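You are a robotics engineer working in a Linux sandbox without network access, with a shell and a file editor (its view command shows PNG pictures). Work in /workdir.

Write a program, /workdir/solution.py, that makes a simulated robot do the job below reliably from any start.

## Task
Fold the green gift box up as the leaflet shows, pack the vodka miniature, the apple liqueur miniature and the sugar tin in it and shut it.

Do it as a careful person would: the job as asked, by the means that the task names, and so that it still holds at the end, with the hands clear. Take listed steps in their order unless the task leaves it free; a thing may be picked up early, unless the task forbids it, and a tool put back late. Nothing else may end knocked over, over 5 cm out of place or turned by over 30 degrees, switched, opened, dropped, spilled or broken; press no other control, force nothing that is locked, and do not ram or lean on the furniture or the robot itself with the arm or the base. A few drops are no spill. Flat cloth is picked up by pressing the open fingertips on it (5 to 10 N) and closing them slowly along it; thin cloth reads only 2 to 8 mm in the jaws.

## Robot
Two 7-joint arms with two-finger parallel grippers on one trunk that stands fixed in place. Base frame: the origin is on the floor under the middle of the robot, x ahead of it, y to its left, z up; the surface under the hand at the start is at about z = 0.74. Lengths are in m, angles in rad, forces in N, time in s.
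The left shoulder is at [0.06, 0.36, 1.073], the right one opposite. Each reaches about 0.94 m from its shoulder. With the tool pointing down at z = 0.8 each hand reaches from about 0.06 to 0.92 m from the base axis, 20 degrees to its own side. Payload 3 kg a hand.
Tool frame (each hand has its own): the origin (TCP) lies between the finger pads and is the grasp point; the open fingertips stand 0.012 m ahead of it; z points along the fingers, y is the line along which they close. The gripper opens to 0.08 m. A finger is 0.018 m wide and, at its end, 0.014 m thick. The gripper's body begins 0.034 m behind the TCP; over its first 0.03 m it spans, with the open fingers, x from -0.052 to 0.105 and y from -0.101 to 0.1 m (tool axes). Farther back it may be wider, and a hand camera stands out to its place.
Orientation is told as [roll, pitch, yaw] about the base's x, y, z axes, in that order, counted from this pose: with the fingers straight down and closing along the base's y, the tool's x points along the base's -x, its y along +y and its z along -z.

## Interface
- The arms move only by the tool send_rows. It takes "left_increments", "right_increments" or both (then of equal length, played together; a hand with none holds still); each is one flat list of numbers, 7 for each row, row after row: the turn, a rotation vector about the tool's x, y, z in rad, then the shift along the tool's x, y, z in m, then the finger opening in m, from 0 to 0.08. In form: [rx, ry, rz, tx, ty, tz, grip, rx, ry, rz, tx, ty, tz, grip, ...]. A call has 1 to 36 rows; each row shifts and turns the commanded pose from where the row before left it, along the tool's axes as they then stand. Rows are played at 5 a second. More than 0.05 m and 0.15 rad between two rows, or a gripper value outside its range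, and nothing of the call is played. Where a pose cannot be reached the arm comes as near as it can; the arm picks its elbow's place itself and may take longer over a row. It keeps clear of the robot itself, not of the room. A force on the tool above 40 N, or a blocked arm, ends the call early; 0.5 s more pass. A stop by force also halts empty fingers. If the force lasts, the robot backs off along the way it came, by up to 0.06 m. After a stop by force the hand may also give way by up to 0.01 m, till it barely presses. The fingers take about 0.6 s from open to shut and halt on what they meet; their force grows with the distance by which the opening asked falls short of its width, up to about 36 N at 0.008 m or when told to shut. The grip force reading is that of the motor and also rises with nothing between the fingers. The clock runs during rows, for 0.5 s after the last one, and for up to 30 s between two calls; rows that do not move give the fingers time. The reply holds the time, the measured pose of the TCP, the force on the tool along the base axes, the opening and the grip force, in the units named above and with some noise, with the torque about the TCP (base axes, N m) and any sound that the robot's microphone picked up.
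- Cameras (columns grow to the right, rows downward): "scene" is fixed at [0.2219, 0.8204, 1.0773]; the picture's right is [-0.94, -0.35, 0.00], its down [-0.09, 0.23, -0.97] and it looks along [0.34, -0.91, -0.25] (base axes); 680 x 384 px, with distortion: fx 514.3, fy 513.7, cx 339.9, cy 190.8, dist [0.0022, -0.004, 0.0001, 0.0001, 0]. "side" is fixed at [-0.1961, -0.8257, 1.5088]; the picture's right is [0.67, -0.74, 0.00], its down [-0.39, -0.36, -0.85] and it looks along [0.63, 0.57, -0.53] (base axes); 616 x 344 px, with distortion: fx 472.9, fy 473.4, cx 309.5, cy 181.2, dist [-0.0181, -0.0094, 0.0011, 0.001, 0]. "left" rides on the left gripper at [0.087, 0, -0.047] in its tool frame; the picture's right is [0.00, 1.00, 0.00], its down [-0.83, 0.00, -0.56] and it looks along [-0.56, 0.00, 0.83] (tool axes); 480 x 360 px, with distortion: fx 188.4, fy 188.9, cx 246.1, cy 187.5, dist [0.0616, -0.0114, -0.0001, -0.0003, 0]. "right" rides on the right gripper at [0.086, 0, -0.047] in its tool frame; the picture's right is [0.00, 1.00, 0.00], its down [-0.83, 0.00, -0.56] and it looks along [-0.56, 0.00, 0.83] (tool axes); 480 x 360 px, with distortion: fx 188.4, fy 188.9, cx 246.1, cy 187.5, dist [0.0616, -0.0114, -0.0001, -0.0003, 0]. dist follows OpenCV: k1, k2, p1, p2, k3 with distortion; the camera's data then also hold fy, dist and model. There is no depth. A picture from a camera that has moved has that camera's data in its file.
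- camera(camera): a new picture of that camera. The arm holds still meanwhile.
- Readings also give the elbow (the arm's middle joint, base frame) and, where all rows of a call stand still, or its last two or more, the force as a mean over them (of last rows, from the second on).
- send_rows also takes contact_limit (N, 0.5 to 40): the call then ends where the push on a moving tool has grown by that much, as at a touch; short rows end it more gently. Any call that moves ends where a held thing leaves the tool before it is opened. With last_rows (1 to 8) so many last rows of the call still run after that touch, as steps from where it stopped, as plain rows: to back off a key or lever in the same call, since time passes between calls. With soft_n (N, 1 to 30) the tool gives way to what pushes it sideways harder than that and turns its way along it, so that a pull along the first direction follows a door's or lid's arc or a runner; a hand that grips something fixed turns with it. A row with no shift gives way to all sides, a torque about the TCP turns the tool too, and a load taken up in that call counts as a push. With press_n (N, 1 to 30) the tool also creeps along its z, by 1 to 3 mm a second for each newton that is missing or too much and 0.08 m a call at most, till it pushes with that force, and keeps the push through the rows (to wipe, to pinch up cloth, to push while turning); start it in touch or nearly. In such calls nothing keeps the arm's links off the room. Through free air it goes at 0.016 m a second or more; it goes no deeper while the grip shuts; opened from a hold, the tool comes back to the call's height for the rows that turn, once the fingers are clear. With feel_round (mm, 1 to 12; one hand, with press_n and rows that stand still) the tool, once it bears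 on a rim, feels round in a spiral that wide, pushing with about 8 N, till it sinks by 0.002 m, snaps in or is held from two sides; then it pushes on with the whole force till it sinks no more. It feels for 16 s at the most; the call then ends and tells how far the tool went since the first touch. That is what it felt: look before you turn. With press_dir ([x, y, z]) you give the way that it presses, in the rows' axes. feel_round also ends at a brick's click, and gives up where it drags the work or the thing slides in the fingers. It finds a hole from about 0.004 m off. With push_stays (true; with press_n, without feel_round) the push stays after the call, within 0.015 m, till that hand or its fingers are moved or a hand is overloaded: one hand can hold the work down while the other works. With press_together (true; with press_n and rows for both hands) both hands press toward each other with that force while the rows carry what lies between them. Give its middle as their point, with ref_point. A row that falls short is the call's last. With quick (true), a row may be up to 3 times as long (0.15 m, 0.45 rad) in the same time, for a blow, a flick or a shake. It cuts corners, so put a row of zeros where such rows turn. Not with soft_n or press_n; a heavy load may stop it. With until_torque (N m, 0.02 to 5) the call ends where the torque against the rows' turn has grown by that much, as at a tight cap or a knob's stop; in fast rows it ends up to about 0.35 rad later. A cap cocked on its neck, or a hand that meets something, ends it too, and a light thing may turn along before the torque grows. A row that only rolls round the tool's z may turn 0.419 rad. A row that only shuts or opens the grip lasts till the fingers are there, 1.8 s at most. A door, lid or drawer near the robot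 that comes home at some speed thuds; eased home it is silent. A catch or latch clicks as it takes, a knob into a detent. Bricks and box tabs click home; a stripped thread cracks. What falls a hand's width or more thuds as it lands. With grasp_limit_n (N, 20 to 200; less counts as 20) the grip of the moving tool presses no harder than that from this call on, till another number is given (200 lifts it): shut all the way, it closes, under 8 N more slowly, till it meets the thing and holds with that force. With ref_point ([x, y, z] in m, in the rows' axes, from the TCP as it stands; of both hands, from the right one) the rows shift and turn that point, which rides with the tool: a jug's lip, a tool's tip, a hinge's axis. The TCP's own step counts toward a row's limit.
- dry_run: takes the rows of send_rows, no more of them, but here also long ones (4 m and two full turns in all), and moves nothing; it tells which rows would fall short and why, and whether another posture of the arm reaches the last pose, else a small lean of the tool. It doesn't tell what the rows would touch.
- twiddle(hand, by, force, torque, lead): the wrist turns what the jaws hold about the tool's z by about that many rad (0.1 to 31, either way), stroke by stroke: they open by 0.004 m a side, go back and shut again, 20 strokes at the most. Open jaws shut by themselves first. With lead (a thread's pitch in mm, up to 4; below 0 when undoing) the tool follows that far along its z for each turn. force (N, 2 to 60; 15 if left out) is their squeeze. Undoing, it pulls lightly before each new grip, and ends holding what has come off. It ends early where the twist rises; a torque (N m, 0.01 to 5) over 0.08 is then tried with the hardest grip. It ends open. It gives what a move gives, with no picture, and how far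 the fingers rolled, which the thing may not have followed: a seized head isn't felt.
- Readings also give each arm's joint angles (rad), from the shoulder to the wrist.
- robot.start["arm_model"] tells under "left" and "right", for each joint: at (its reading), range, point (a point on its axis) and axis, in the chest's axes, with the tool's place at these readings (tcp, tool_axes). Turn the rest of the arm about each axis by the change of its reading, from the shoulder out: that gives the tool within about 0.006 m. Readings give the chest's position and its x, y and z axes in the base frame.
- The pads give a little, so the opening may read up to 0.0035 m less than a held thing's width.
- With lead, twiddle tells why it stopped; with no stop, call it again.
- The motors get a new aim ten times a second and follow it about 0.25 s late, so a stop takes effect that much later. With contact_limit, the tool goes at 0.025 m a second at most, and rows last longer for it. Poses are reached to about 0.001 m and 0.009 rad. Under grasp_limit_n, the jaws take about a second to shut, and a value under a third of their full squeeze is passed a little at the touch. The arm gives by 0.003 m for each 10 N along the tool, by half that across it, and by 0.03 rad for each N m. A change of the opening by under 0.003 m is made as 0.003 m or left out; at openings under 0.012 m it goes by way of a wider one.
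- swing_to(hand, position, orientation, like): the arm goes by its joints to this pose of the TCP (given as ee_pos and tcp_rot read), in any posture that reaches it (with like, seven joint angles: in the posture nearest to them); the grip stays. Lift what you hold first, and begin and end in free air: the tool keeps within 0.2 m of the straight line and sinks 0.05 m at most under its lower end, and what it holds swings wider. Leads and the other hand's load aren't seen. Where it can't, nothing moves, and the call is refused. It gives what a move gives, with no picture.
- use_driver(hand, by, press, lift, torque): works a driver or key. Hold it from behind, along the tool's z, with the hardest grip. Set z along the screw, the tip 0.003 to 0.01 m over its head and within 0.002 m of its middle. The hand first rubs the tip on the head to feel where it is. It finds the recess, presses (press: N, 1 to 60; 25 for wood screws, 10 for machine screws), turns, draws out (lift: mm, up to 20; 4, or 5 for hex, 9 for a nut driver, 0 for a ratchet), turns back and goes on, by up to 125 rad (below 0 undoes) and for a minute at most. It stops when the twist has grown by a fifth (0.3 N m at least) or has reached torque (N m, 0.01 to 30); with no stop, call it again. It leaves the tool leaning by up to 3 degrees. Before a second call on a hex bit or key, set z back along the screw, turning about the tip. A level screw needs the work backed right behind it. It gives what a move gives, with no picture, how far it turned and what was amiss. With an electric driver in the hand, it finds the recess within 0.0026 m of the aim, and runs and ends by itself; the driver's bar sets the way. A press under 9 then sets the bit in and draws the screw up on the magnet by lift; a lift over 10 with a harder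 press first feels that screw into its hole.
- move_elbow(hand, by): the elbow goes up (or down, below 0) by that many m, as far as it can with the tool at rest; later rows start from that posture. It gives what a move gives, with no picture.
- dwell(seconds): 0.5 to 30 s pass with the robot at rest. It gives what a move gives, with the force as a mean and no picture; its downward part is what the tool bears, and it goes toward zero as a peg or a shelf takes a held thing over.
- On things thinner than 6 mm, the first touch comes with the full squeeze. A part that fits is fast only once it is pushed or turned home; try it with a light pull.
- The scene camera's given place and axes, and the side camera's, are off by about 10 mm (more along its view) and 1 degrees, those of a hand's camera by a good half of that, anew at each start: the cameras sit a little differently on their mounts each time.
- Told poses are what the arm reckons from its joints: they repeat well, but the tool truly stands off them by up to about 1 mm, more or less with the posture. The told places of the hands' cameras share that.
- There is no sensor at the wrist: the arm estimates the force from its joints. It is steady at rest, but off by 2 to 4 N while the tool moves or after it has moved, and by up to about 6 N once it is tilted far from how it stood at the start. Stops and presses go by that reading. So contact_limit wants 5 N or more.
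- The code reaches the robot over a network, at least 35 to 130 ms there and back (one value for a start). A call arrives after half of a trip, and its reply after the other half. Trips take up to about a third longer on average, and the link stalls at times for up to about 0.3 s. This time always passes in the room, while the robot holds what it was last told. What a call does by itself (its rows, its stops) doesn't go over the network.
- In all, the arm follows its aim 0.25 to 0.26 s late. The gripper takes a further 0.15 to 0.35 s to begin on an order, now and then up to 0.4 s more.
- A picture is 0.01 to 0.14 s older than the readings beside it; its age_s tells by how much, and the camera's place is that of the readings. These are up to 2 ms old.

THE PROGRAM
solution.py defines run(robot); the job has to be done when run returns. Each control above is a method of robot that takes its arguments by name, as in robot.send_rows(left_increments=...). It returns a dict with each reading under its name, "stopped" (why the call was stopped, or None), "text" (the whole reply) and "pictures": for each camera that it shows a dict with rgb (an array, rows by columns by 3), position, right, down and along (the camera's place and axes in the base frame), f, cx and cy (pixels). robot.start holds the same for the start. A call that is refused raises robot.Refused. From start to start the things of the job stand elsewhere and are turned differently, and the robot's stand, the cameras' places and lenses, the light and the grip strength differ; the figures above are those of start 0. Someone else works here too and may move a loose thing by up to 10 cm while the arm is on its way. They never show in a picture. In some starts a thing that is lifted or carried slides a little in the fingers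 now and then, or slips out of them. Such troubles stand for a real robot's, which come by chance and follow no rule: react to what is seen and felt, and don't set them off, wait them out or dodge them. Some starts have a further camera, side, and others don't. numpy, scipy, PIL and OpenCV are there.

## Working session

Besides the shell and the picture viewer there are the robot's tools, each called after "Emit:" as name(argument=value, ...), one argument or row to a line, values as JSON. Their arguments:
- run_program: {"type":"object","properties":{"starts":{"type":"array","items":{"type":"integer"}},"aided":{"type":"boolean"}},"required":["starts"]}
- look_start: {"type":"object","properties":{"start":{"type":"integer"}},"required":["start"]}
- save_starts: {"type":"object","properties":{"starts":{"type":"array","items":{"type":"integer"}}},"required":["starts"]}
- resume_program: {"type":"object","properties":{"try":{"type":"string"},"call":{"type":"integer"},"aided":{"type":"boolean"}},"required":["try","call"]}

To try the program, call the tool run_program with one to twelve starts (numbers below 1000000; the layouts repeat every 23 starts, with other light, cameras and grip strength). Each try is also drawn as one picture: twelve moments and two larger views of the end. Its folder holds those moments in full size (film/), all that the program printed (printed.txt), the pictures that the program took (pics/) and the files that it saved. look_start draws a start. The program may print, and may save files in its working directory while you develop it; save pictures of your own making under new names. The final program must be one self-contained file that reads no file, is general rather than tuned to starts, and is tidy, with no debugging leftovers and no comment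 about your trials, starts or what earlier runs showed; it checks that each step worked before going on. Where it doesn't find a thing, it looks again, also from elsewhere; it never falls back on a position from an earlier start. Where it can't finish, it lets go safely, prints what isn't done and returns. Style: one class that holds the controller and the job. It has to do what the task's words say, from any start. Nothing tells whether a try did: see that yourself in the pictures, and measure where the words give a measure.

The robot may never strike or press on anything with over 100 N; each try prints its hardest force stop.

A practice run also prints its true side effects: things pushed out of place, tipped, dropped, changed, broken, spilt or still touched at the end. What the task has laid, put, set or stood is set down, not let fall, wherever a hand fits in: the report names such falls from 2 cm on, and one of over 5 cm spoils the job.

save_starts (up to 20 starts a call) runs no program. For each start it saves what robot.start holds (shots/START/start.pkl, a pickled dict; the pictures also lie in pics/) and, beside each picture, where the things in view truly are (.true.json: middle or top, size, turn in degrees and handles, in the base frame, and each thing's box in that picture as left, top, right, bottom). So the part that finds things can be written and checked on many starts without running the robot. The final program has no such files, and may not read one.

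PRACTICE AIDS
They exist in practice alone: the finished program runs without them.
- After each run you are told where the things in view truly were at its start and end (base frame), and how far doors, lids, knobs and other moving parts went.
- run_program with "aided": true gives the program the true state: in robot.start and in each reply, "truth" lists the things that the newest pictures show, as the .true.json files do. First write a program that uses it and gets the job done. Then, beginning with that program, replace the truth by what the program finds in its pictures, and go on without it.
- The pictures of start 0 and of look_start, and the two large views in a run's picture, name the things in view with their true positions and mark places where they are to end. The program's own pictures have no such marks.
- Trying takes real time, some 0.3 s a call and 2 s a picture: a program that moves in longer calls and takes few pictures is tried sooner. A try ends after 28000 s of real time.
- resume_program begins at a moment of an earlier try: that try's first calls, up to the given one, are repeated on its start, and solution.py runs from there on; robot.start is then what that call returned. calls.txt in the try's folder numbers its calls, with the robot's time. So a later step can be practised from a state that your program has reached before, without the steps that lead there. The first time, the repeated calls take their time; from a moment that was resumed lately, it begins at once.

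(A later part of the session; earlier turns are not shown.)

```bash
cd /workdir; pip list 2>/dev/null | head -40; which gcc g++ cc
mkdir -p dev; cat > dev/lib0.py <<'E'
import time, pickle
import numpy as np
import cv2
from scipy.spatial.transform import Rotation as Rot
np.set_printoptions(precision=4, suppress=True, linewidth=200)
R0 = np.diag([-1., 1., -1.])
HANDS = ('left', 'right')
def rot_of(rpy): return Rot.from_euler('xyz', rpy).as_matrix() @ R0
def rpy_of(R): return Rot.from_matrix(R @ R0).as_euler('xyz')
def pose(p, R=None):
    T = np.eye(4); T[:3, 3] = p
    if R is not None: T[:3, :3] = R
    return T
def rv(v): return Rot.from_rotvec(v).as_matrix()
def rx(a): return rv([np.radians(a), 0, 0])
def ry(a): return rv([0, np.radians(a), 0])
def rz(a): return rv([0, 0, np.radians(a)])
def logR(R): return Rot.from_matrix(R).as_rotvec()
def lerp(A, B, s):
    return pose(A[:3, 3] + s * (B[:3, 3] - A[:3, 3]), A[:3, :3] @ rv(s * logR(A[:3, :3].T @ B[:3, :3])))
def shifted(T, d):
    T = T.copy(); T[:3, 3] += d; return T

class Ctl:
    def __init__(s, robot):
        s.r = robot; s.last = robot.start; s.truth = {}
        s.cmd = {h: s.meas(h) for h in HANDS}
        s.grip = {h: min(0.08, max(0., s.last[h + '_grip_width'])) for h in HANDS}
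        for h in HANDS:
            if s.grip[h] < 0.002: s.grip[h] = 0.
        s.note(robot.start); s.t0 = time.time(); s.n = 0
    def note(s, rep):
        s.last = rep
        t = rep.get('truth')
        if t:
            if isinstance(t, dict): t = t.get('things', t)
            for x in t: s.truth[x['name'].replace('green gift box ', '')] = dict(x, at=rep['clock'])
    def meas(s, h): return pose(s.last[h + '_ee_pos'], rot_of(s.last[h + '_tcp_rot']))
    def force(s, h): return np.array(s.last[h + '_ft_force'])
    def go(s, left=None, right=None, step=0.04, turn=0.13, lg=None, rg=None, say=True, **kw):
        way = {'left': left, 'right': right}; g = {'left': lg, 'right': rg}
        for h in HANDS:
            if g[h] is not None:
                s.grip[h] = g[h]
                if way[h] is None: way[h] = [s.cmd[h]]
        way = {h: ([w] if isinstance(w, np.ndarray) else list(w)) for h, w in way.items() if w is not None}
        n = max(len(w) for w in way.values())
        for h in way: way[h] = [s.cmd[h]] + way[h] + [way[h][-1]] * (n - len(way[h]))
        seq = {h: [] for h in way}
        for i in range(n):
            k = 1
            for h, w in way.items():
                k = max(k, int(np.ceil(np.linalg.norm(w[i + 1][:3, 3] - w[i][:3, 3]) / step - 1e-6)), int(np.ceil(np.linalg.norm(logR(w[i][:3, :3].T @ w[i + 1][:3, :3])) / turn - 1e-6)))
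            for h, w in way.items(): seq[h] += [lerp(w[i], w[i + 1], (j + 1) / k) for j in range(k)]
        m = len(next(iter(seq.values())))
        for a in range(0, m, 36):
            args = {}
            for h in seq:
                rows = []; P = s.cmd[h]
                for T in seq[h][a:a + 36]:
                    rows += list(logR(P[:3, :3].T @ T[:3, :3])) + list(P[:3, :3].T @ (T[:3, 3] - P[:3, 3])) + [s.grip[h]]
                    P = T
                args[h + '_increments'] = [float(v) for v in rows]; s.cmd[h] = P
            t = time.time()
            s.note(s.r.send_rows(**args, **kw)); s.n += 1
            if say:
                msg = f"#{s.n} t={s.last['clock']} real={time.time()-t:.1f} rows={len(rows)//7}"
                for h in seq:
                    M = s.meas(h); msg += f" | {h[0]} err={np.round((M[:3,3]-s.cmd[h][:3,3])*1e3,1)} a={np.degrees(np.linalg.norm(logR(M[:3,:3].T@s.cmd[h][:3,:3]))):.1f} F={s.force(h)} w={s.last[h+'_grip_width']}"
                print(msg, s.last['stopped'] or '')
            if s.last['stopped'] or 'press_n' in kw or 'soft_n' in kw:
                for h in seq: s.cmd[h] = s.meas(h)
                if s.last['stopped']: return s.last
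        return s.last
    def pic(s, cam):
        s.note(s.r.camera(camera=cam)); s.n += 1
        return s.last['pictures'][cam]
    def angles(s, tag='', cams=('scene',)):
        for c in cams: s.pic(c)
        t0 = s.last['clock'] - 0.7 * len(cams)
        b = s.truth['green gift box']
        print(tag, 't=%.1f' % s.last['clock'], b['centre'], b['yaw'], b['tilt'], {k: v['now'] for k, v in s.truth.items() if 'now' in v and v['at'] >= t0 and abs(v['now']) > 0.5})
    def boxframe(s):
        b = s.truth['green gift box']; c = np.array(b['centre']); yaw = b['yaw']
        num = []
        for k, off in (('tuck flap', 90), ('lid', 90), ('back wall', 90), ('left inner wall', 180), ('right inner wall', 0), ('left wall top', 180), ('right wall top', 0)):
            if k in s.truth and 'pivot' in s.truth[k]:
                v = np.array(s.truth[k]['pivot']) - c
                d = (np.degrees(np.arctan2(v[1], v[0])) - off - yaw + 180) % 360 - 180
                if abs(d) < 1 and np.linalg.norm(v) > 0.1: num.append(d)
        if num: yaw += np.mean(num)
        return pose([c[0], c[1], 0.74], rz(yaw))
E
cat > dev/e1.py <<'E'
def run(robot):
    c = Ctl(robot)
    print(type(robot), [a for a in dir(robot) if not a.startswith('_')])
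    print(robot.start.keys()); print(robot.start.get('truth'))
    B = c.boxframe(); print(B)
    # top-down views of the blank
    Rd = rz(0) @ ry(34) @ R0
    r = c.go(right=pose([0.45, -0.35, 1.0], R0), left=pose(B[:3, 3] + [0.02, 0, 0.20], Rd))
    print(r['text']); print(r.keys(), r['pictures'].keys())
    out = []
    for dx, dy in ((0.03, 0.0), (0.03, 0.15), (0.20, 0.0)):
        c.go(left=pose(B[:3, 3] + [dx, dy, 0.10], Rd))
        out.append(c.pic('left'))
    print(c.last['text'])
    pickle.dump((B, out), open('e1.pkl', 'wb'))
    c.go(left=pose([0.5, 0.3, 0.95], R0), lg=0.0)
    # touch the table
    c.go(left=pose([0.5, 0.38, 0.77], R0))
    r = c.go(left=pose([0.5, 0.38, 0.745], R0), contact_limit=5, step=0.002)
    print(r['text'])
    r = c.go(left=shifted(c.cmd['left'], [0, 0, 0])); print(r['text'])
    r = c.go(left=shifted(c.cmd['left'], [0, 0, -0.002])); print(r['text'])
    r = c.go(left=[c.cmd['left']] * 4); print(r['text'])
    r = c.go(left=shifted(c.cmd['left'], [0, 0, -0.002])); print(r['text'])
    r = c.go(left=shifted(c.cmd['left'], [0, 0, 0.02])); print(r['text'])
    # look at the fingers with the other camera
    L = pose([0.5, 0.06, 0.9], rx(-70) @ R0)
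    c.go(left=[pose([0.5, 0.3, 0.9], R0), L], lg=0.03)
    c.go(right=pose([0.47, -0.02, 0.95], rx(25) @ ry(34) @ R0), rg=0.08)
    print(c.last['text'])
    c.pic('right'); c.pic('scene'); c.pic('left')
E
cat > mk.sh <<'E'
#!/bin/bash
cat "$@" > /workdir/solution.py && python3 -m py_compile /workdir/solution.py && echo built
E
chmod +x mk.sh; ./mk.sh dev/lib0.py dev/e1.py
```

```text
builtwhich: no gcc in (/usr/local/sbin:/usr/local/bin:/usr/sbin:/usr/bin:/sbin:/bin)
which: no g++ in (/usr/local/sbin:/usr/local/bin:/usr/sbin:/usr/bin:/sbin:/bin)
which: no cc in (/usr/local/sbin:/usr/local/bin:/usr/sbin:/usr/bin:/sbin:/bin)
```

Emit:
run_program(
  starts=[22],
  aided=true,
)

```text
start 22: the program crashed; ended at 4 s after 3 calls; force stops 0; side effects: none; picture: runs/003_start22/film.png
truly, at the start (base frame, m): green gift box middle [0.477, 0.067, 0.741], turned -93.0 degrees; vodka miniature middle [0.439, -0.247, 0.75], turned -108.0 degrees; green gift box inside top [0.481, 0.067, 0.743], turned -93.0 degrees; apple liqueur miniature middle [0.673, -0.192, 0.75], turned 126.0 degrees; sugar tin middle [0.775, 0.191, 0.749], turned -144.0 degrees; green gift box left lid wing middle [0.669, 0.171, 0.741], turned to 0.0 degrees (shut 90.0, open 0.0); green gift box left back ear middle [0.576, 0.189, 0.741], turned to 0.0 degrees (shut 90.0, open 0.0); green gift box lid middle [0.661, 0.056, 0.741], turned to -0.0 degrees (shut 90.0, open 0.0); green gift box back wall middle [0.57, 0.061, 0.741], turned to -0.0 degrees (shut 90.0, open 0.0); green gift box right inner wall middle [0.465, -0.137, 0.741], turned to 0.0 degrees (shut 90.0, open 0.0); green gift box left outer wall middle [0.485, 0.202, 0.741], turned to 0.0 degrees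 (shut 90.0, open 0.0); green gift box left wall top middle [0.487, 0.236, 0.741], turned to 0.0 degrees (shut 90.0, open 0.0); green gift box right back ear middle [0.561, -0.066, 0.741], turned to 0.0 degrees (shut 90.0, open 0.0); green gift box left inner wall middle [0.489, 0.271, 0.741], turned to 0.0 degrees (shut 90.0, open 0.0); green gift box right wall top middle [0.467, -0.103, 0.741], turned to 0.0 degrees (shut 90.0, open 0.0); green gift box tuck flap middle [0.749, 0.051, 0.741], turned to -0.0 degrees (shut 90.0, open 0.0)
truly, at the end (base frame, m): green gift box middle [0.477, 0.067, 0.741], turned -93.0 degrees; vodka miniature middle [0.439, -0.247, 0.75], turned -108.0 degrees; green gift box inside top [0.481, 0.067, 0.743], turned -93.0 degrees; apple liqueur miniature middle [0.673, -0.192, 0.75], turned 126.0 degrees; sugar tin middle [0.775, 0.191, 0.749], turned -144.0 degrees; green gift box back wall middle [0.57, 0.061, 0.741], turned to -0.0 degrees (shut 90.0, open 0.0); green gift box front wall middle [0.385, 0.072, 0.741], turned to 0.0 degrees (shut 90.0, open 0.0); green gift box left outer wall middle [0.485, 0.202, 0.741], turned to 0.0 degrees (shut 90.0, open 0.0); green gift box right outer wall middle [0.469, -0.068, 0.741], turned to 0.0 degrees (shut 90.0, open 0.0); green gift box left back ear middle [0.576, 0.189, 0.741], turned to 0.0 degrees (shut 90.0, open 0.0); green gift box right back ear middle [0.561, -0.066, 0.741], turned to 0.0 degrees (shut 90.0, open 0.0); green gift box lid middle [0.661, 0.056, 0.741], turned to -0.0 degrees (shut 90.0, open 0.0); green gift box left wall top middle [0.487, 0.236, 0.741], turned to 0.0 degrees (shut 90.0, open 0.0); green gift box right wall top middle [0.467, -0.103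, 0.741], turned to 0.0 degrees (shut 90.0, open 0.0); green gift box left front ear middle [0.393, 0.199, 0.741], turned to -0.0 degrees (shut 90.0, open 0.0); green gift box right front ear middle [0.378, -0.055, 0.741], turned to -0.0 degrees (shut 90.0, open 0.0)
truly, parts that move: green gift box left lid wing turns from 90 (shut) to 0 (open) degrees: 0 at the start, 0 to 0 on the way, 0 at the end; green gift box left back ear turns from 90 (shut) to 0 (open) degrees: 0 at the start, 0 to 0 on the way, 0 at the end; green gift box lid turns from 90 (shut) to 0 (open) degrees: -0 at the start, -0 to -0 on the way, -0 at the end; green gift box back wall turns from 90 (shut) to 0 (open) degrees: -0 at the start, -0 to -0 on the way, -0 at the end; green gift box right inner wall turns from 90 (shut) to 0 (open) degrees: 0 at the start, 0 to 0 on the way, 0 at the end; green gift box left outer wall turns from 90 (shut) to 0 (open) degrees: 0 at the start, 0 to 0 on the way, 0 at the end; green gift box left wall top turns from 90 (shut) to 0 (open) degrees: 0 at the start, 0 to 0 on the way, 0 at the end; green gift box right back ear turns from 90 (shut) to 0 (open) degrees: 0 at the start, 0 to 0 on the way, 0 at the end
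.06, -1.0, 0.0], 'pivot': [0.721, 0.053, 0.741], 'now': -0.0, 'shut_open': [90.0, 0.0]}]
[[-0.0582  0.9983  0.      0.477 ]
 [-0.9983 -0.0582 -0.      0.067 ]
 [-0.      0.      1.      0.74  ]
 [ 0.      0.      0.      1.    ]]
#1 t=2.3 real=1.9 rows=5 | l err=[0.3 0.9 0.3] a=0.2 F=[0.  0.4 0.4] w=0.0802 | r err=[-0.1  0.3 -0.4] a=0.1 F=[-1.2  0.7 -2.8] w=0.0802 
clock: 2.3
left_ee_pos: [0.4973, 0.0679, 0.9403]
left_tcp_rot: [0.002, 0.59, 0.002]
left_ft_force: [0.0, 0.4, 0.4]
left_torque: [-0.05, 0.22, 0.04]
left_grip_width: 0.0802
left_gripper_force: 0.0
left_joint angles: [0.291, 0.405, 0.222, 1.852, 0.194, 1.421, 0.438]
left_elbow: [0.245, 0.286, 1.332]
right_ee_pos: [0.4499, -0.3497, 0.9996]
right_tcp_rot: [0.0, 0.002, 0.0]
right_ft_force: [-1.2, 0.7, -2.8]
right_torque: [-0.04, -0.19, -0.11]
right_grip_width: 0.0802
right_gripper_force: 0.0
right_joint angles: [0.077, -0.382, -0.051, 2.67, -0.026, 0.855, 0.045]
right_elbow: [0.0189, -0.3669, 1.3969]
left joints allow a turn about the tool's z of: [4.887, -1.745]
right joints allow a turn about the tool's z of: [2.793, -4.363]
chest position: [-0.0002, -0.0, 1.0729]
chest axes: [[1.0, 0.0, 0.0001], [0.0, 1.0, 0.0], [-0.0001, 0.0, 1.0]]
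dict_keys(['stopped', 'text', 'clock', 'left_ee_pos', 'left_tcp_rot', 'left_ft_force', 'left_torque', 'left_grip_width', 'left_gripper_force', 'left_joint angles', 'left_elbow', 'right_ee_pos', 'right_tcp_rot', 'right_ft_force', 'right_torque', 'right_grip_width', 'right_gripper_force', 'right_joint angles', 'right_elbow', "left joints allow a turn about the tool's z of", "right joints allow a turn about the tool's z of", 'chest position', 'chest axes', 'truth', 'pictures']) dict_keys([])
#2 t=4.2 real=1.4 rows=3 | l err=[ 0.5 -0.2  0.3] a=0.2 F=[ 0.   0.8 -0.3] w=0.0802 
Traceback (most recent call last):
  File "solution.py", line 105, in run
    out.append(c.pic('left'))
               ~~~~~^^^^^^^^
  File "solution.py", line 76, in pic
    s.note(s.r.camera(camera=cam)); s.n += 1
    ~~~~~~^^^^^^^^^^^^^^^^^^^^^^^^
  File "solution.py", line 37, in note
    for x in t: s.truth[x['name'].replace('green gift box ', '')] = dict(x, at=rep['clock'])
                                                                               ~~~^^^^^^^^^
KeyError: 'clock'
```

```bash
cd /workdir; python3 - <<'E'
s=open('dev/lib0.py').read()
s=s.replace("        s.last = rep\n","        s.last = {**s.last, **rep}\n").replace("at=rep['clock']","at=s.n").replace("s.last = robot.start; s.truth = {}","s.last = robot.start; s.truth = {}; s.n = 0")
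s=s.replace("        for c in cams: s.pic(c)\n        t0 = s.last['clock'] - 0.7 * len(cams)\n","        t0 = s.n\n        for c in cams: s.pic(c)\n")
open('dev/lib0.py','w').write(s)
s=open('dev/e1.py').read()
s=s.replace("print(r['text'])","pass").replace("print(r['text']); ","")
open('dev/e1.py','w').write(s)
E
./mk.sh dev/lib0.py dev/e1.py; ls runs/003_start22; head -c 900 runs/003_start22/printed.txt; cat runs/003_start22/calls.txt | cut -c1-200
```

```text
built
calls.txt
film
film.png
pics
printed.txt
solution.py
<class '__main__.Robot'> ['Refused', 'start']
dict_keys(['stopped', 'text', 'clock', 'left_ee_pos', 'left_tcp_rot', 'left_ft_force', 'left_torque', 'left_grip_width', 'left_gripper_force', 'left_joint angles', 'left_elbow', 'right_ee_pos', 'right_tcp_rot', 'right_ft_force', 'right_torque', 'right_grip_width', 'right_gripper_force', 'right_joint angles', 'right_elbow', 'chest position', 'chest axes', 'truth', 'pictures', 'arm_model'])
[{'name': 'green gift box', 'centre': [0.477, 0.067, 0.741], 'size': [0.206, 0.123, 0.003], 'yaw': -93.0, 'tilt': 0, 'foot_top_z': [0.74, 0.743]}, {'name': 'vodka miniature', 'centre': [0.439, -0.247, 0.75], 'size': [0.042, 0.096, 0.02], 'yaw': -108.0, 'tilt': 0, 'foot_top_z': [0.74, 0.76]}, {'name': 'green gift box inside', 'top': [0.481, 0.067, 0.743], 'size': [0.162, 0.096], 'yaw': -93.0}, {'name': 'apple liqueur miniature', 'centre': [0.673, -0.192, 0.751 2.3 s send_rows
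2 4.2 s send_rows
3 4.3 s camera
```

Emit:
run_program(
  starts=[22],
  aided=true,
)

```text
start 22: the program ran to its end; ended at 28 s after 20 calls; force stops 0; side effects: none; picture: runs/004_start22/film.png
truly, at the start (base frame, m): green gift box middle [0.477, 0.067, 0.741], turned -93.0 degrees; vodka miniature middle [0.439, -0.247, 0.75], turned -108.0 degrees; green gift box inside top [0.481, 0.067, 0.743], turned -93.0 degrees; apple liqueur miniature middle [0.673, -0.192, 0.75], turned 126.0 degrees; sugar tin middle [0.775, 0.191, 0.749], turned -144.0 degrees; green gift box left lid wing middle [0.669, 0.171, 0.741], turned to 0.0 degrees (shut 90.0, open 0.0); green gift box left back ear middle [0.576, 0.189, 0.741], turned to 0.0 degrees (shut 90.0, open 0.0); green gift box lid middle [0.661, 0.056, 0.741], turned to -0.0 degrees (shut 90.0, open 0.0); green gift box back wall middle [0.57, 0.061, 0.741], turned to -0.0 degrees (shut 90.0, open 0.0); green gift box right inner wall middle [0.465, -0.137, 0.741], turned to 0.0 degrees (shut 90.0, open 0.0); green gift box left outer wall middle [0.485, 0.202, 0.741], turned to 0.0 degrees (shut 90.0, open 0.0); green gift box left wall top middle [0.487, 0.236, 0.741], turned to 0.0 degrees (shut 90.0, open 0.0); green gift box right back ear middle [0.561, -0.066, 0.741], turned to 0.0 degrees (shut 90.0, open 0.0); green gift box left inner wall middle [0.489, 0.271, 0.741], turned to 0.0 degrees (shut 90.0, open 0.0); green gift box right wall top middle [0.467, -0.103, 0.741], turned to 0.0 degrees (shut 90.0, open 0.0); green gift box tuck flap middle [0.749, 0.051, 0.741], turned to -0.0 degrees (shut 90.0, open 0.0)
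truly, at the end (base frame, m): green gift box middle [0.477, 0.067, 0.741], turned -93.0 degrees; vodka miniature middle [0.439, -0.247, 0.75], turned -108.0 degrees; green gift box inside top [0.481, 0.067, 0.743], turned -93.0 degrees; apple liqueur miniature middle [0.673, -0.192, 0.75], turned 126.0 degrees; sugar tin middle [0.775, 0.191, 0.749], turned -144.0 degrees; green gift box back wall middle [0.57, 0.061, 0.741], turned to -0.0 degrees (shut 90.0, open 0.0); green gift box front wall middle [0.385, 0.072, 0.741], turned to 0.0 degrees (shut 90.0, open 0.0); green gift box right outer wall middle [0.469, -0.068, 0.741], turned to 0.0 degrees (shut 90.0, open 0.0); green gift box right back ear middle [0.561, -0.066, 0.741], turned to 0.0 degrees (shut 90.0, open 0.0); green gift box left outer wall middle [0.485, 0.202, 0.741], turned to 0.0 degrees (shut 90.0, open 0.0); green gift box left back ear middle [0.576, 0.189, 0.741], turned to 0.0 degrees (shut 90.0, open 0.0); green gift box right wall top middle [0.467, -0.103, 0.741], turned to 0.0 degrees (shut 90.0, open 0.0); green gift box lid middle [0.661, 0.056, 0.741], turned to -0.0 degrees (shut 90.0, open 0.0); green gift box right front ear middle [0.378, -0.055, 0.741], turned to -0.0 degrees (shut 90.0, open 0.0); green gift box left front ear middle [0.393, 0.199, 0.741], turned to -0.0 degrees (shut 90.0, open 0.0); green gift box left wall top middle [0.487, 0.236, 0.741], turned to 0.0 degrees (shut 90.0, open 0.0)
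truly, parts that move: green gift box left lid wing turns from 90 (shut) to 0 (open) degrees: 0 at the start, 0 to 0 on the way, 0 at the end; green gift box left back ear turns from 90 (shut) to 0 (open) degrees: 0 at the start, 0 to 0 on the way, 0 at the end; green gift box lid turns from 90 (shut) to 0 (open) degrees: -0 at the start, -0 to -0 on the way, -0 at the end; green gift box back wall turns from 90 (shut) to 0 (open) degrees: -0 at the start, -0 to -0 on the way, -0 at the end; green gift box right inner wall turns from 90 (shut) to 0 (open) degrees: 0 at the start, 0 to 0 on the way, 0 at the end; green gift box left outer wall turns from 90 (shut) to 0 (open) degrees: 0 at the start, 0 to 0 on the way, 0 at the end; green gift box left wall top turns from 90 (shut) to 0 (open) degrees: 0 at the start, 0 to 0 on the way, 0 at the end; green gift box right back ear turns from 90 (shut) to 0 (open) degrees: 0 at the start, 0 to 0 on the way, 0 at the end
k', 'left_ee_pos', 'left_tcp_rot', 'left_ft_force', 'left_torque', 'left_grip_width', 'left_gripper_force', 'left_joint angles', 'left_elbow', 'right_ee_pos', 'right_tcp_rot', 'right_ft_force', 'right_torque', 'right_grip_width', 'right_gripper_force', 'right_joint angles', 'right_elbow', 'chest position', 'chest axes', 'truth', 'pictures', 'arm_model', "left joints allow a turn about the tool's z of", "right joints allow a turn about the tool's z of"]) dict_keys([])
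#2 t=4.2 real=1.9 rows=3 | l err=[-0.5 -0.9  1.3] a=0.2 F=[ 0.2  1.2 -0.6] w=0.0802 
#4 t=6.4 real=1.9 rows=4 | l err=[ 0.2 -0.4 -0.6] a=0.1 F=[-0.6  1.   1.1] w=0.0802 
#6 t=9.2 real=2.3 rows=6 | l err=[0.2 0.  0.4] a=0.2 F=[-1.1  0.3 -1.2] w=0.0802 
taken
#8 t=11.7 real=1.9 rows=8 | l err=[ 0.   0.  -0.6] a=0.3 F=[ 0.9 -0.4 -1.9] w=0.0 
#9 t=13.2 real=1.9 rows=5 | l err=[ 0.2 -0.6  0. ] a=0.4 F=[ 0.4 -1.  -0.6] w=0.0 
#10 t=16.1 real=2.2 rows=13 | l err=[-0.2 -0.4  7.6] a=0.3 F=[-0.1 -1.   0.7] w=0.0 stopped in row 11 (left hand): the force on the tool changed by as much as was asked; the commanded pose now lies on the row's line, as far along as the tool got
#11 t=16.8 real=0.9 rows=1 | l err=[0.1 0.  0. ] a=0.0 F=[ 0.  -0.8  0.4] w=0.0 
#12 t=17.6 real=1.5 rows=1 | l err=[0.1 0.  2. ] a=0.1 F=[-1.7 -1.2  5.3] w=0.0 
#13 t=19.0 real=1.7 rows=4 | l err=[0.1 0.  2. ] a=0.1 F=[-1.6 -1.1  5.4] w=0.0 
#14 t=19.7 real=0.8 rows=1 | l err=[0.1 0.  4. ] a=0.2 F=[-3.3 -1.2 10.5] w=0.0 
#15 t=20.5 real=0.9 rows=1 | l err=[-0.1  0.3 -1.1] a=0.1 F=[ 0.  -1.  -1.5] w=0.0 
#16 t=24.1 real=3.5 rows=14 | l err=[ 1.1 -0.5 -1.2] a=0.3 F=[-1.3 -1.2  0.1] w=0.03 
#17 t=27.3 real=3.3 rows=9 | r err=[ 0.  -1.   0.5] a=0.3 F=[-1.3  1.2 -2.3] w=0.0802 
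clock: 27.3
left_ee_pos: [0.5006, 0.0595, 0.8985]
left_tcp_rot: [-1.218, -0.002, 0.002]
left_ft_force: [-1.7, -1.6, -0.6]
left_torque: [-0.13, 0.11, 0.01]
left_grip_width: 0.03
left_gripper_force: 0.1
left_joint angles: [0.122, 0.314, 0.206, 2.368, 1.669, 1.058, -1.086]
left_elbow: [0.2311, 0.322, 1.349]
right_ee_pos: [0.47, -0.021, 0.9505]
right_tcp_rot: [0.515, 0.536, 0.278]
right_ft_force: [-1.3, 1.2, -2.3]
right_torque: [-0.12, 0.04, -0.13]
right_grip_width: 0.0802
right_gripper_force: 0.1
right_joint angles: [0.347, 0.318, 0.155, 2.004, 0.597, 1.281, 0.059]
right_elbow: [0.2208, -0.2879, 1.3481]
right joints allow a turn about the tool's z of: [2.094, -4.712]
chest position: [-0.0001, -0.0, 1.0729]
chest axes: [[1.0, 0.0, 0.0], [0.0, 1.0, 0.0], [0.0, 0.0, 1.0]]
```

```bash
cd /workdir; ls runs/004_start22 runs/004_start22/pics runs/004_start22/film | tr '\n' ' '; cat > dev/tools.py <<'E'
import cv2,numpy as np,glob,sys
def project(p,P):
    d=np.asarray(P,float)-p['position']
    z=d@p['along']; x=d@p['right']/z; y=d@p['down']/z
    k1,k2,p1,p2,k3=p['dist']; r2=x*x+y*y; f=1+k1*r2+k2*r2*r2+k3*r2**3
    u=p['cx']+p['f']*(x*f+2*p1*x*y+p2*(r2+2*x*x)); v=p['cy']+p['fy']*(y*f+p1*(r2+2*y*y)+2*p2*x*y)
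    bad=(z<=0.01)|(r2>3.5)
    return np.where(bad,-99,u),np.where(bad,-99,v)
def mont(files,out,cols=3,w=None,labels=True):
    ims=[cv2.imread(f) if isinstance(f,str) else f for f in files]
    w=w or 1800//cols
    ims=[cv2.resize(i,(w,int(i.shape[0]*w/i.shape[1])),interpolation=cv2.INTER_CUBIC) for i in ims]
    h=max(i.shape[0] for i in ims)
    ims=[np.pad(i,((0,h-i.shape[0]),(0,0),(0,0))) for i in ims]
    if labels:
        for i,f in zip(ims,files):
            if isinstance(f,str): cv2.putText(i,f.split('/')[-1][:-4],(5,18),0,0.55,(0,0,255),2)
    while len(ims)%cols: ims.append(ims[0]*0)
    cv2.imwrite(out,np.vstack([np.hstack(ims[i:i+cols]) for i in range(0,len(ims),cols)]))
if __name__=='__main__':
    # usage: tools.py run glob cols [width] [from] [to]
    run=sorted(glob.glob('/workdir/runs/*'))[-1] if sys.argv[1]=='last' else glob.glob('/workdir/runs/'+sys.argv[1]+'*')[0]
    fs=sorted(sum([glob.glob(run+'/'+g) for g in sys.argv[2].split(',')],[]))
    a=int(sys.argv[5]) if len(sys.argv)>5 else 0; b=int(sys.argv[6]) if len(sys.argv)>6 else None
    print(run,len(fs))
    mont(fs[a:b],'/workdir/v/m.png',int(sys.argv[3]),int(sys.argv[4]) if len(sys.argv)>4 else None)
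E
python3 - <<'E'
import sys; sys.path.insert(0,'dev')
from tools import *
import pickle
B,out=pickle.load(open('runs/004_start22/e1.pkl','rb'))
xs=np.arange(-260,260,0.5);ys=np.arange(320,-150,-0.5)
X,Y=np.meshgrid(xs,ys)
P=np.stack([X/1e3,Y/1e3,X*0+0.003],-1)@B[:3,:3].T+B[:3,3]
best=np.zeros(X.shape)+9; res=np.zeros(X.shape+(3,),np.uint8)
for p in out:
    u,v=project(p,P)
    im=cv2.remap(p['rgb'][:,:,::-1].copy(),u.astype('f'),v.astype('f'),cv2.INTER_CUBIC)
    d=np.linalg.norm(P-p['position'],axis=-1)+10*((u<1)|(u>478)|(v<1)|(v>235))
    m=d<best; res[m]=im[m]; best[m]=d[m]
res=cv2.resize(res,None,fx=1.5,fy=1.5)
for x in range(-250,260,50): cv2.line(res,(int((x+260)*3),0),(int((x+260)*3),2000),(0,0,160),1); cv2.putText(res,str(x),(int((x+260)*3),15),0,0.5,(0,255,255),1)
for y in range(-100,320,50): cv2.line(res,(0,int((320-y)*3)),(2000,int((320-y)*3)),(0,0,160),1); cv2.putText(res,str(y),(0,int((320-y)*3)),0,0.5,(0,255,255),1)
cv2.imwrite('v/top.png',res)
E
python3 dev/tools.py last 'pics/*.png' 2 900 -3
```

```text
runs/004_start22: calls.txt e1.pkl film film.png pics printed.txt solution.py  runs/004_start22/film: 00_0s.png 01_6s.png 02_6s.png 03_12s.png 04_12s.png 05_17s.png 06_17s.png 07_24s.png 08_24s.png 09_27s.png 10_27s.png 11_28s.png  runs/004_start22/pics: 000_left.json 000_left.png 000_right.json 000_right.png 000_scene.json 000_scene.png 000_side.json 000_side.png 003_left.json 003_left.png 006_left.json 006_left.png 008_left.json 008_left.png 022_right.json 022_right.png 023_scene.json 023_scene.png 024_left.json 024_left.png /workdir/runs/004_start22 10
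```

View /workdir/v/top.png

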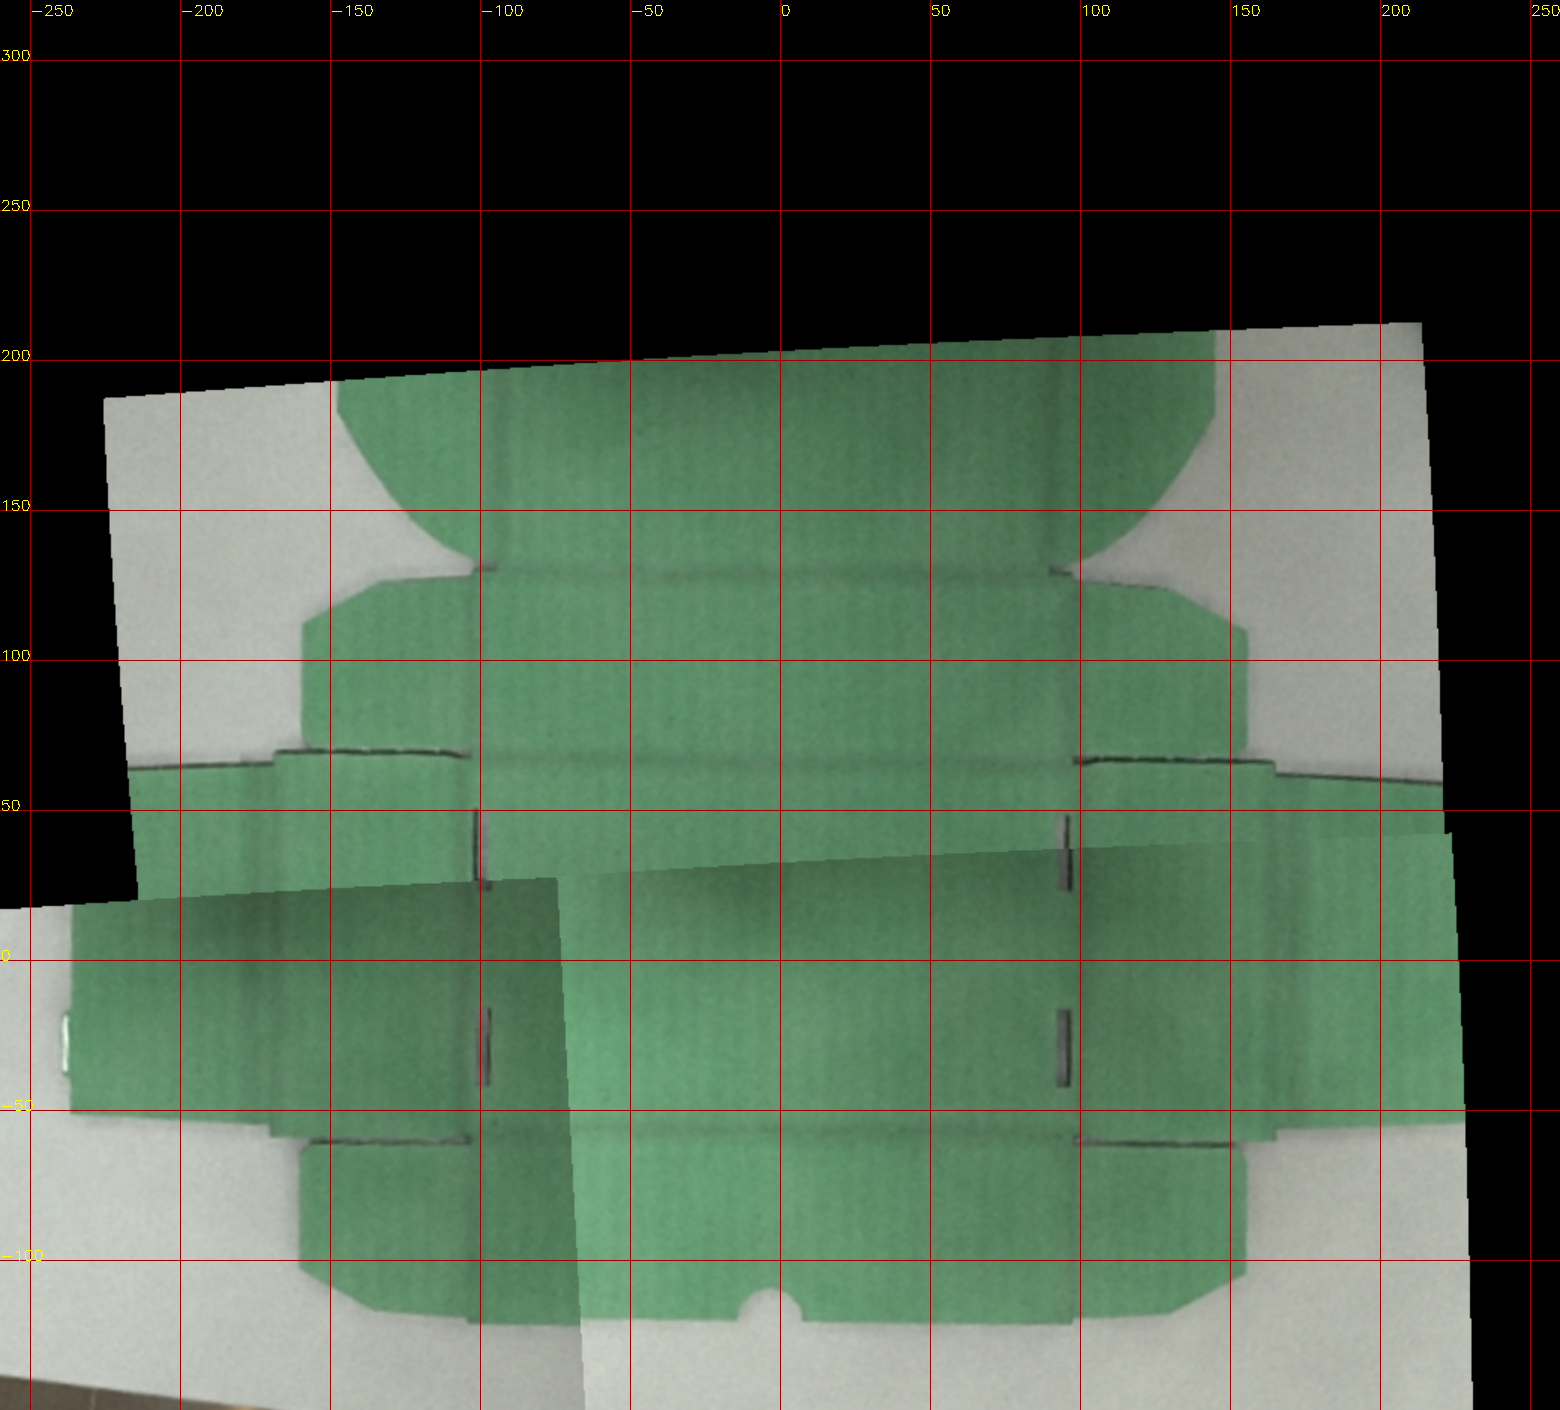

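View /workdir/v/m.png

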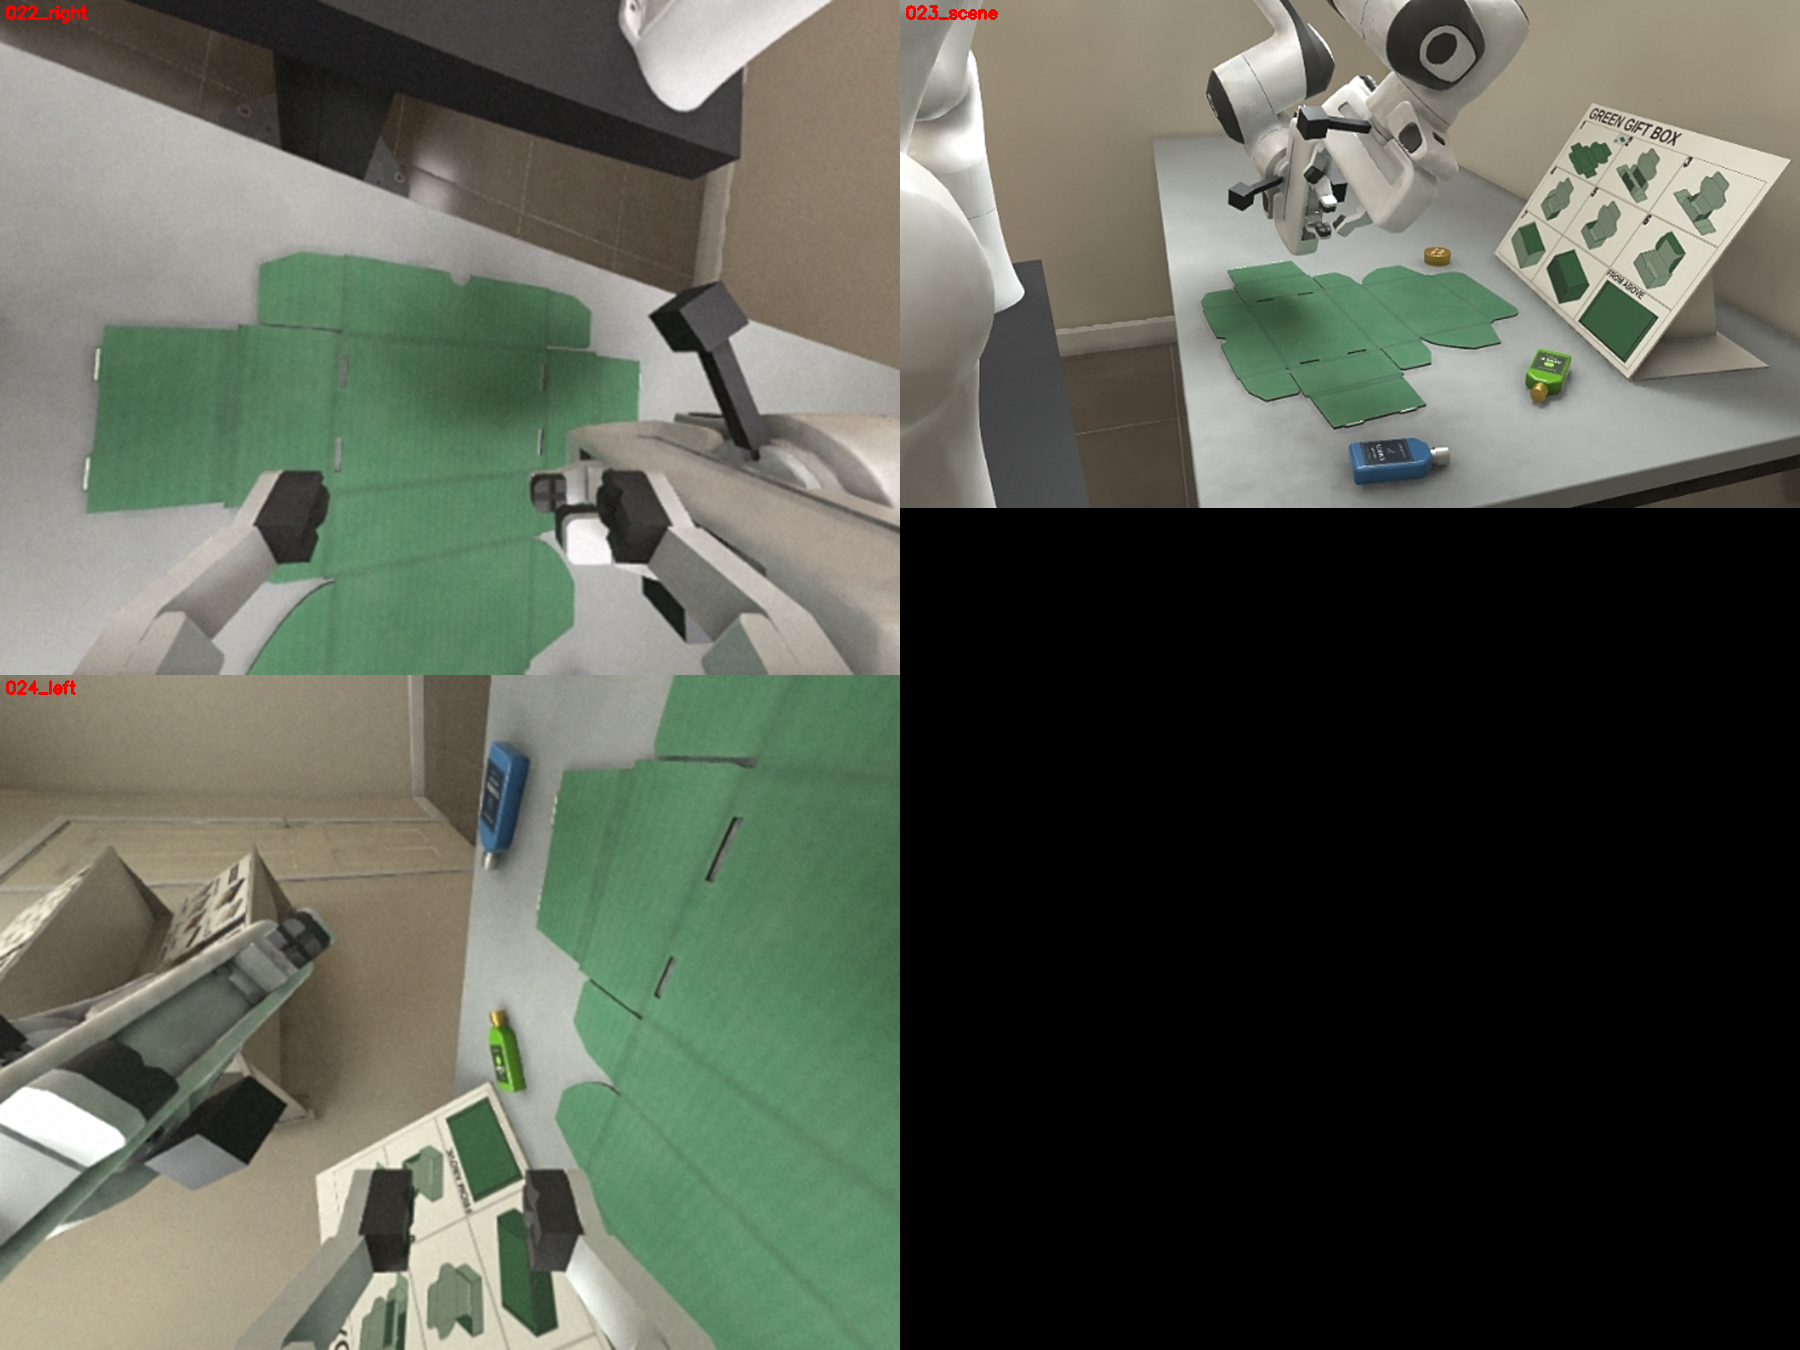

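```bash
cd /workdir
cat > dev/e2.py <<'E'
def run(robot):
    c = Ctl(robot)
    B = c.boxframe()
    def P(x, y, z, R, pt=(0, 0, 12)):
        # pose that puts tool point pt (mm) at box point (mm); R in box axes
        T = pose(np.array([x, y, z]) / 1e3 - R @ (np.array(pt) / 1e3), R)
        return B @ T
    RL = rz(0) @ ry(-10) @ R0      # camera toward box -x
    RL = ry(-8) @ R0
    RR = rz(90) @ R0               # camera toward box -y
    c.go(left=P(-80, 35, 80, RL), right=P(70, -145, 80, RR), lg=0., rg=0.)
    c.go(left=P(-80, 35, 12, RL), right=P(70, -145, 8, RR))
    c.go(left=P(-80, 35, -3, RL), contact_limit=5, step=0.002)
    c.go(left=shifted(c.cmd['left'], [0, 0, -0.005]))
    c.go(right=P(70, -145, -4, RR), contact_limit=5, step=0.002)
    z0 = (np.linalg.inv(B) @ c.meas('right') @ [0, 0, 0.012, 1])[2] * 1e3
    print('z0', z0)
    pt = (-9, 0, 12)
    c.go(right=P(70, -130, z0 + 0.2, RR, pt))
    c.go(right=P(70, -120, z0 + 0.2, RR, pt), contact_limit=5, step=0.001)
    y0 = (np.linalg.inv(B) @ c.meas('right') @ [-0.009, 0, 0.012, 1])[1] * 1e3
    print('y0', y0)
    L = -61.6 - y0 - 1.0
    def arc(a, L=L, off=-1.3):
        a = np.radians(a)
        return P(70, -61.6 - L * np.cos(a) + off * np.sin(a), z0 + 1.5 + L * np.sin(a) + off * np.cos(a), RR, pt)
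    c.go(right=[arc(0)] * 3)
    c.go(right=[arc(a) for a in range(1, 11)])
    c.angles('10')
    c.go(right=[arc(a) for a in range(12, 31, 2)])
    c.angles('30')
    c.go(right=[arc(a) for a in range(32, 46, 2)])
    c.angles('45')
    c.go(right=arc(45, L + 15))
    c.angles('released')
    c.r.dwell(seconds=5)
    c.angles('5 s')
    c.go(right=[P(70, -135, 3, RR, pt)])
    c.go(right=[P(70, -115, 3, RR, pt), arc(25, 40)] + [arc(a, 30) for a in range(30, 91, 5)], step=0.005)
    c.angles('90')
    c.go(right=shifted(c.cmd['right'], B[:3, :3] @ [0, -0.06, 0]))
    c.angles('released')
    c.r.dwell(seconds=10)
    c.angles('10 s')
E
./mk.sh dev/lib0.py dev/e2.py
```

```text
built
```

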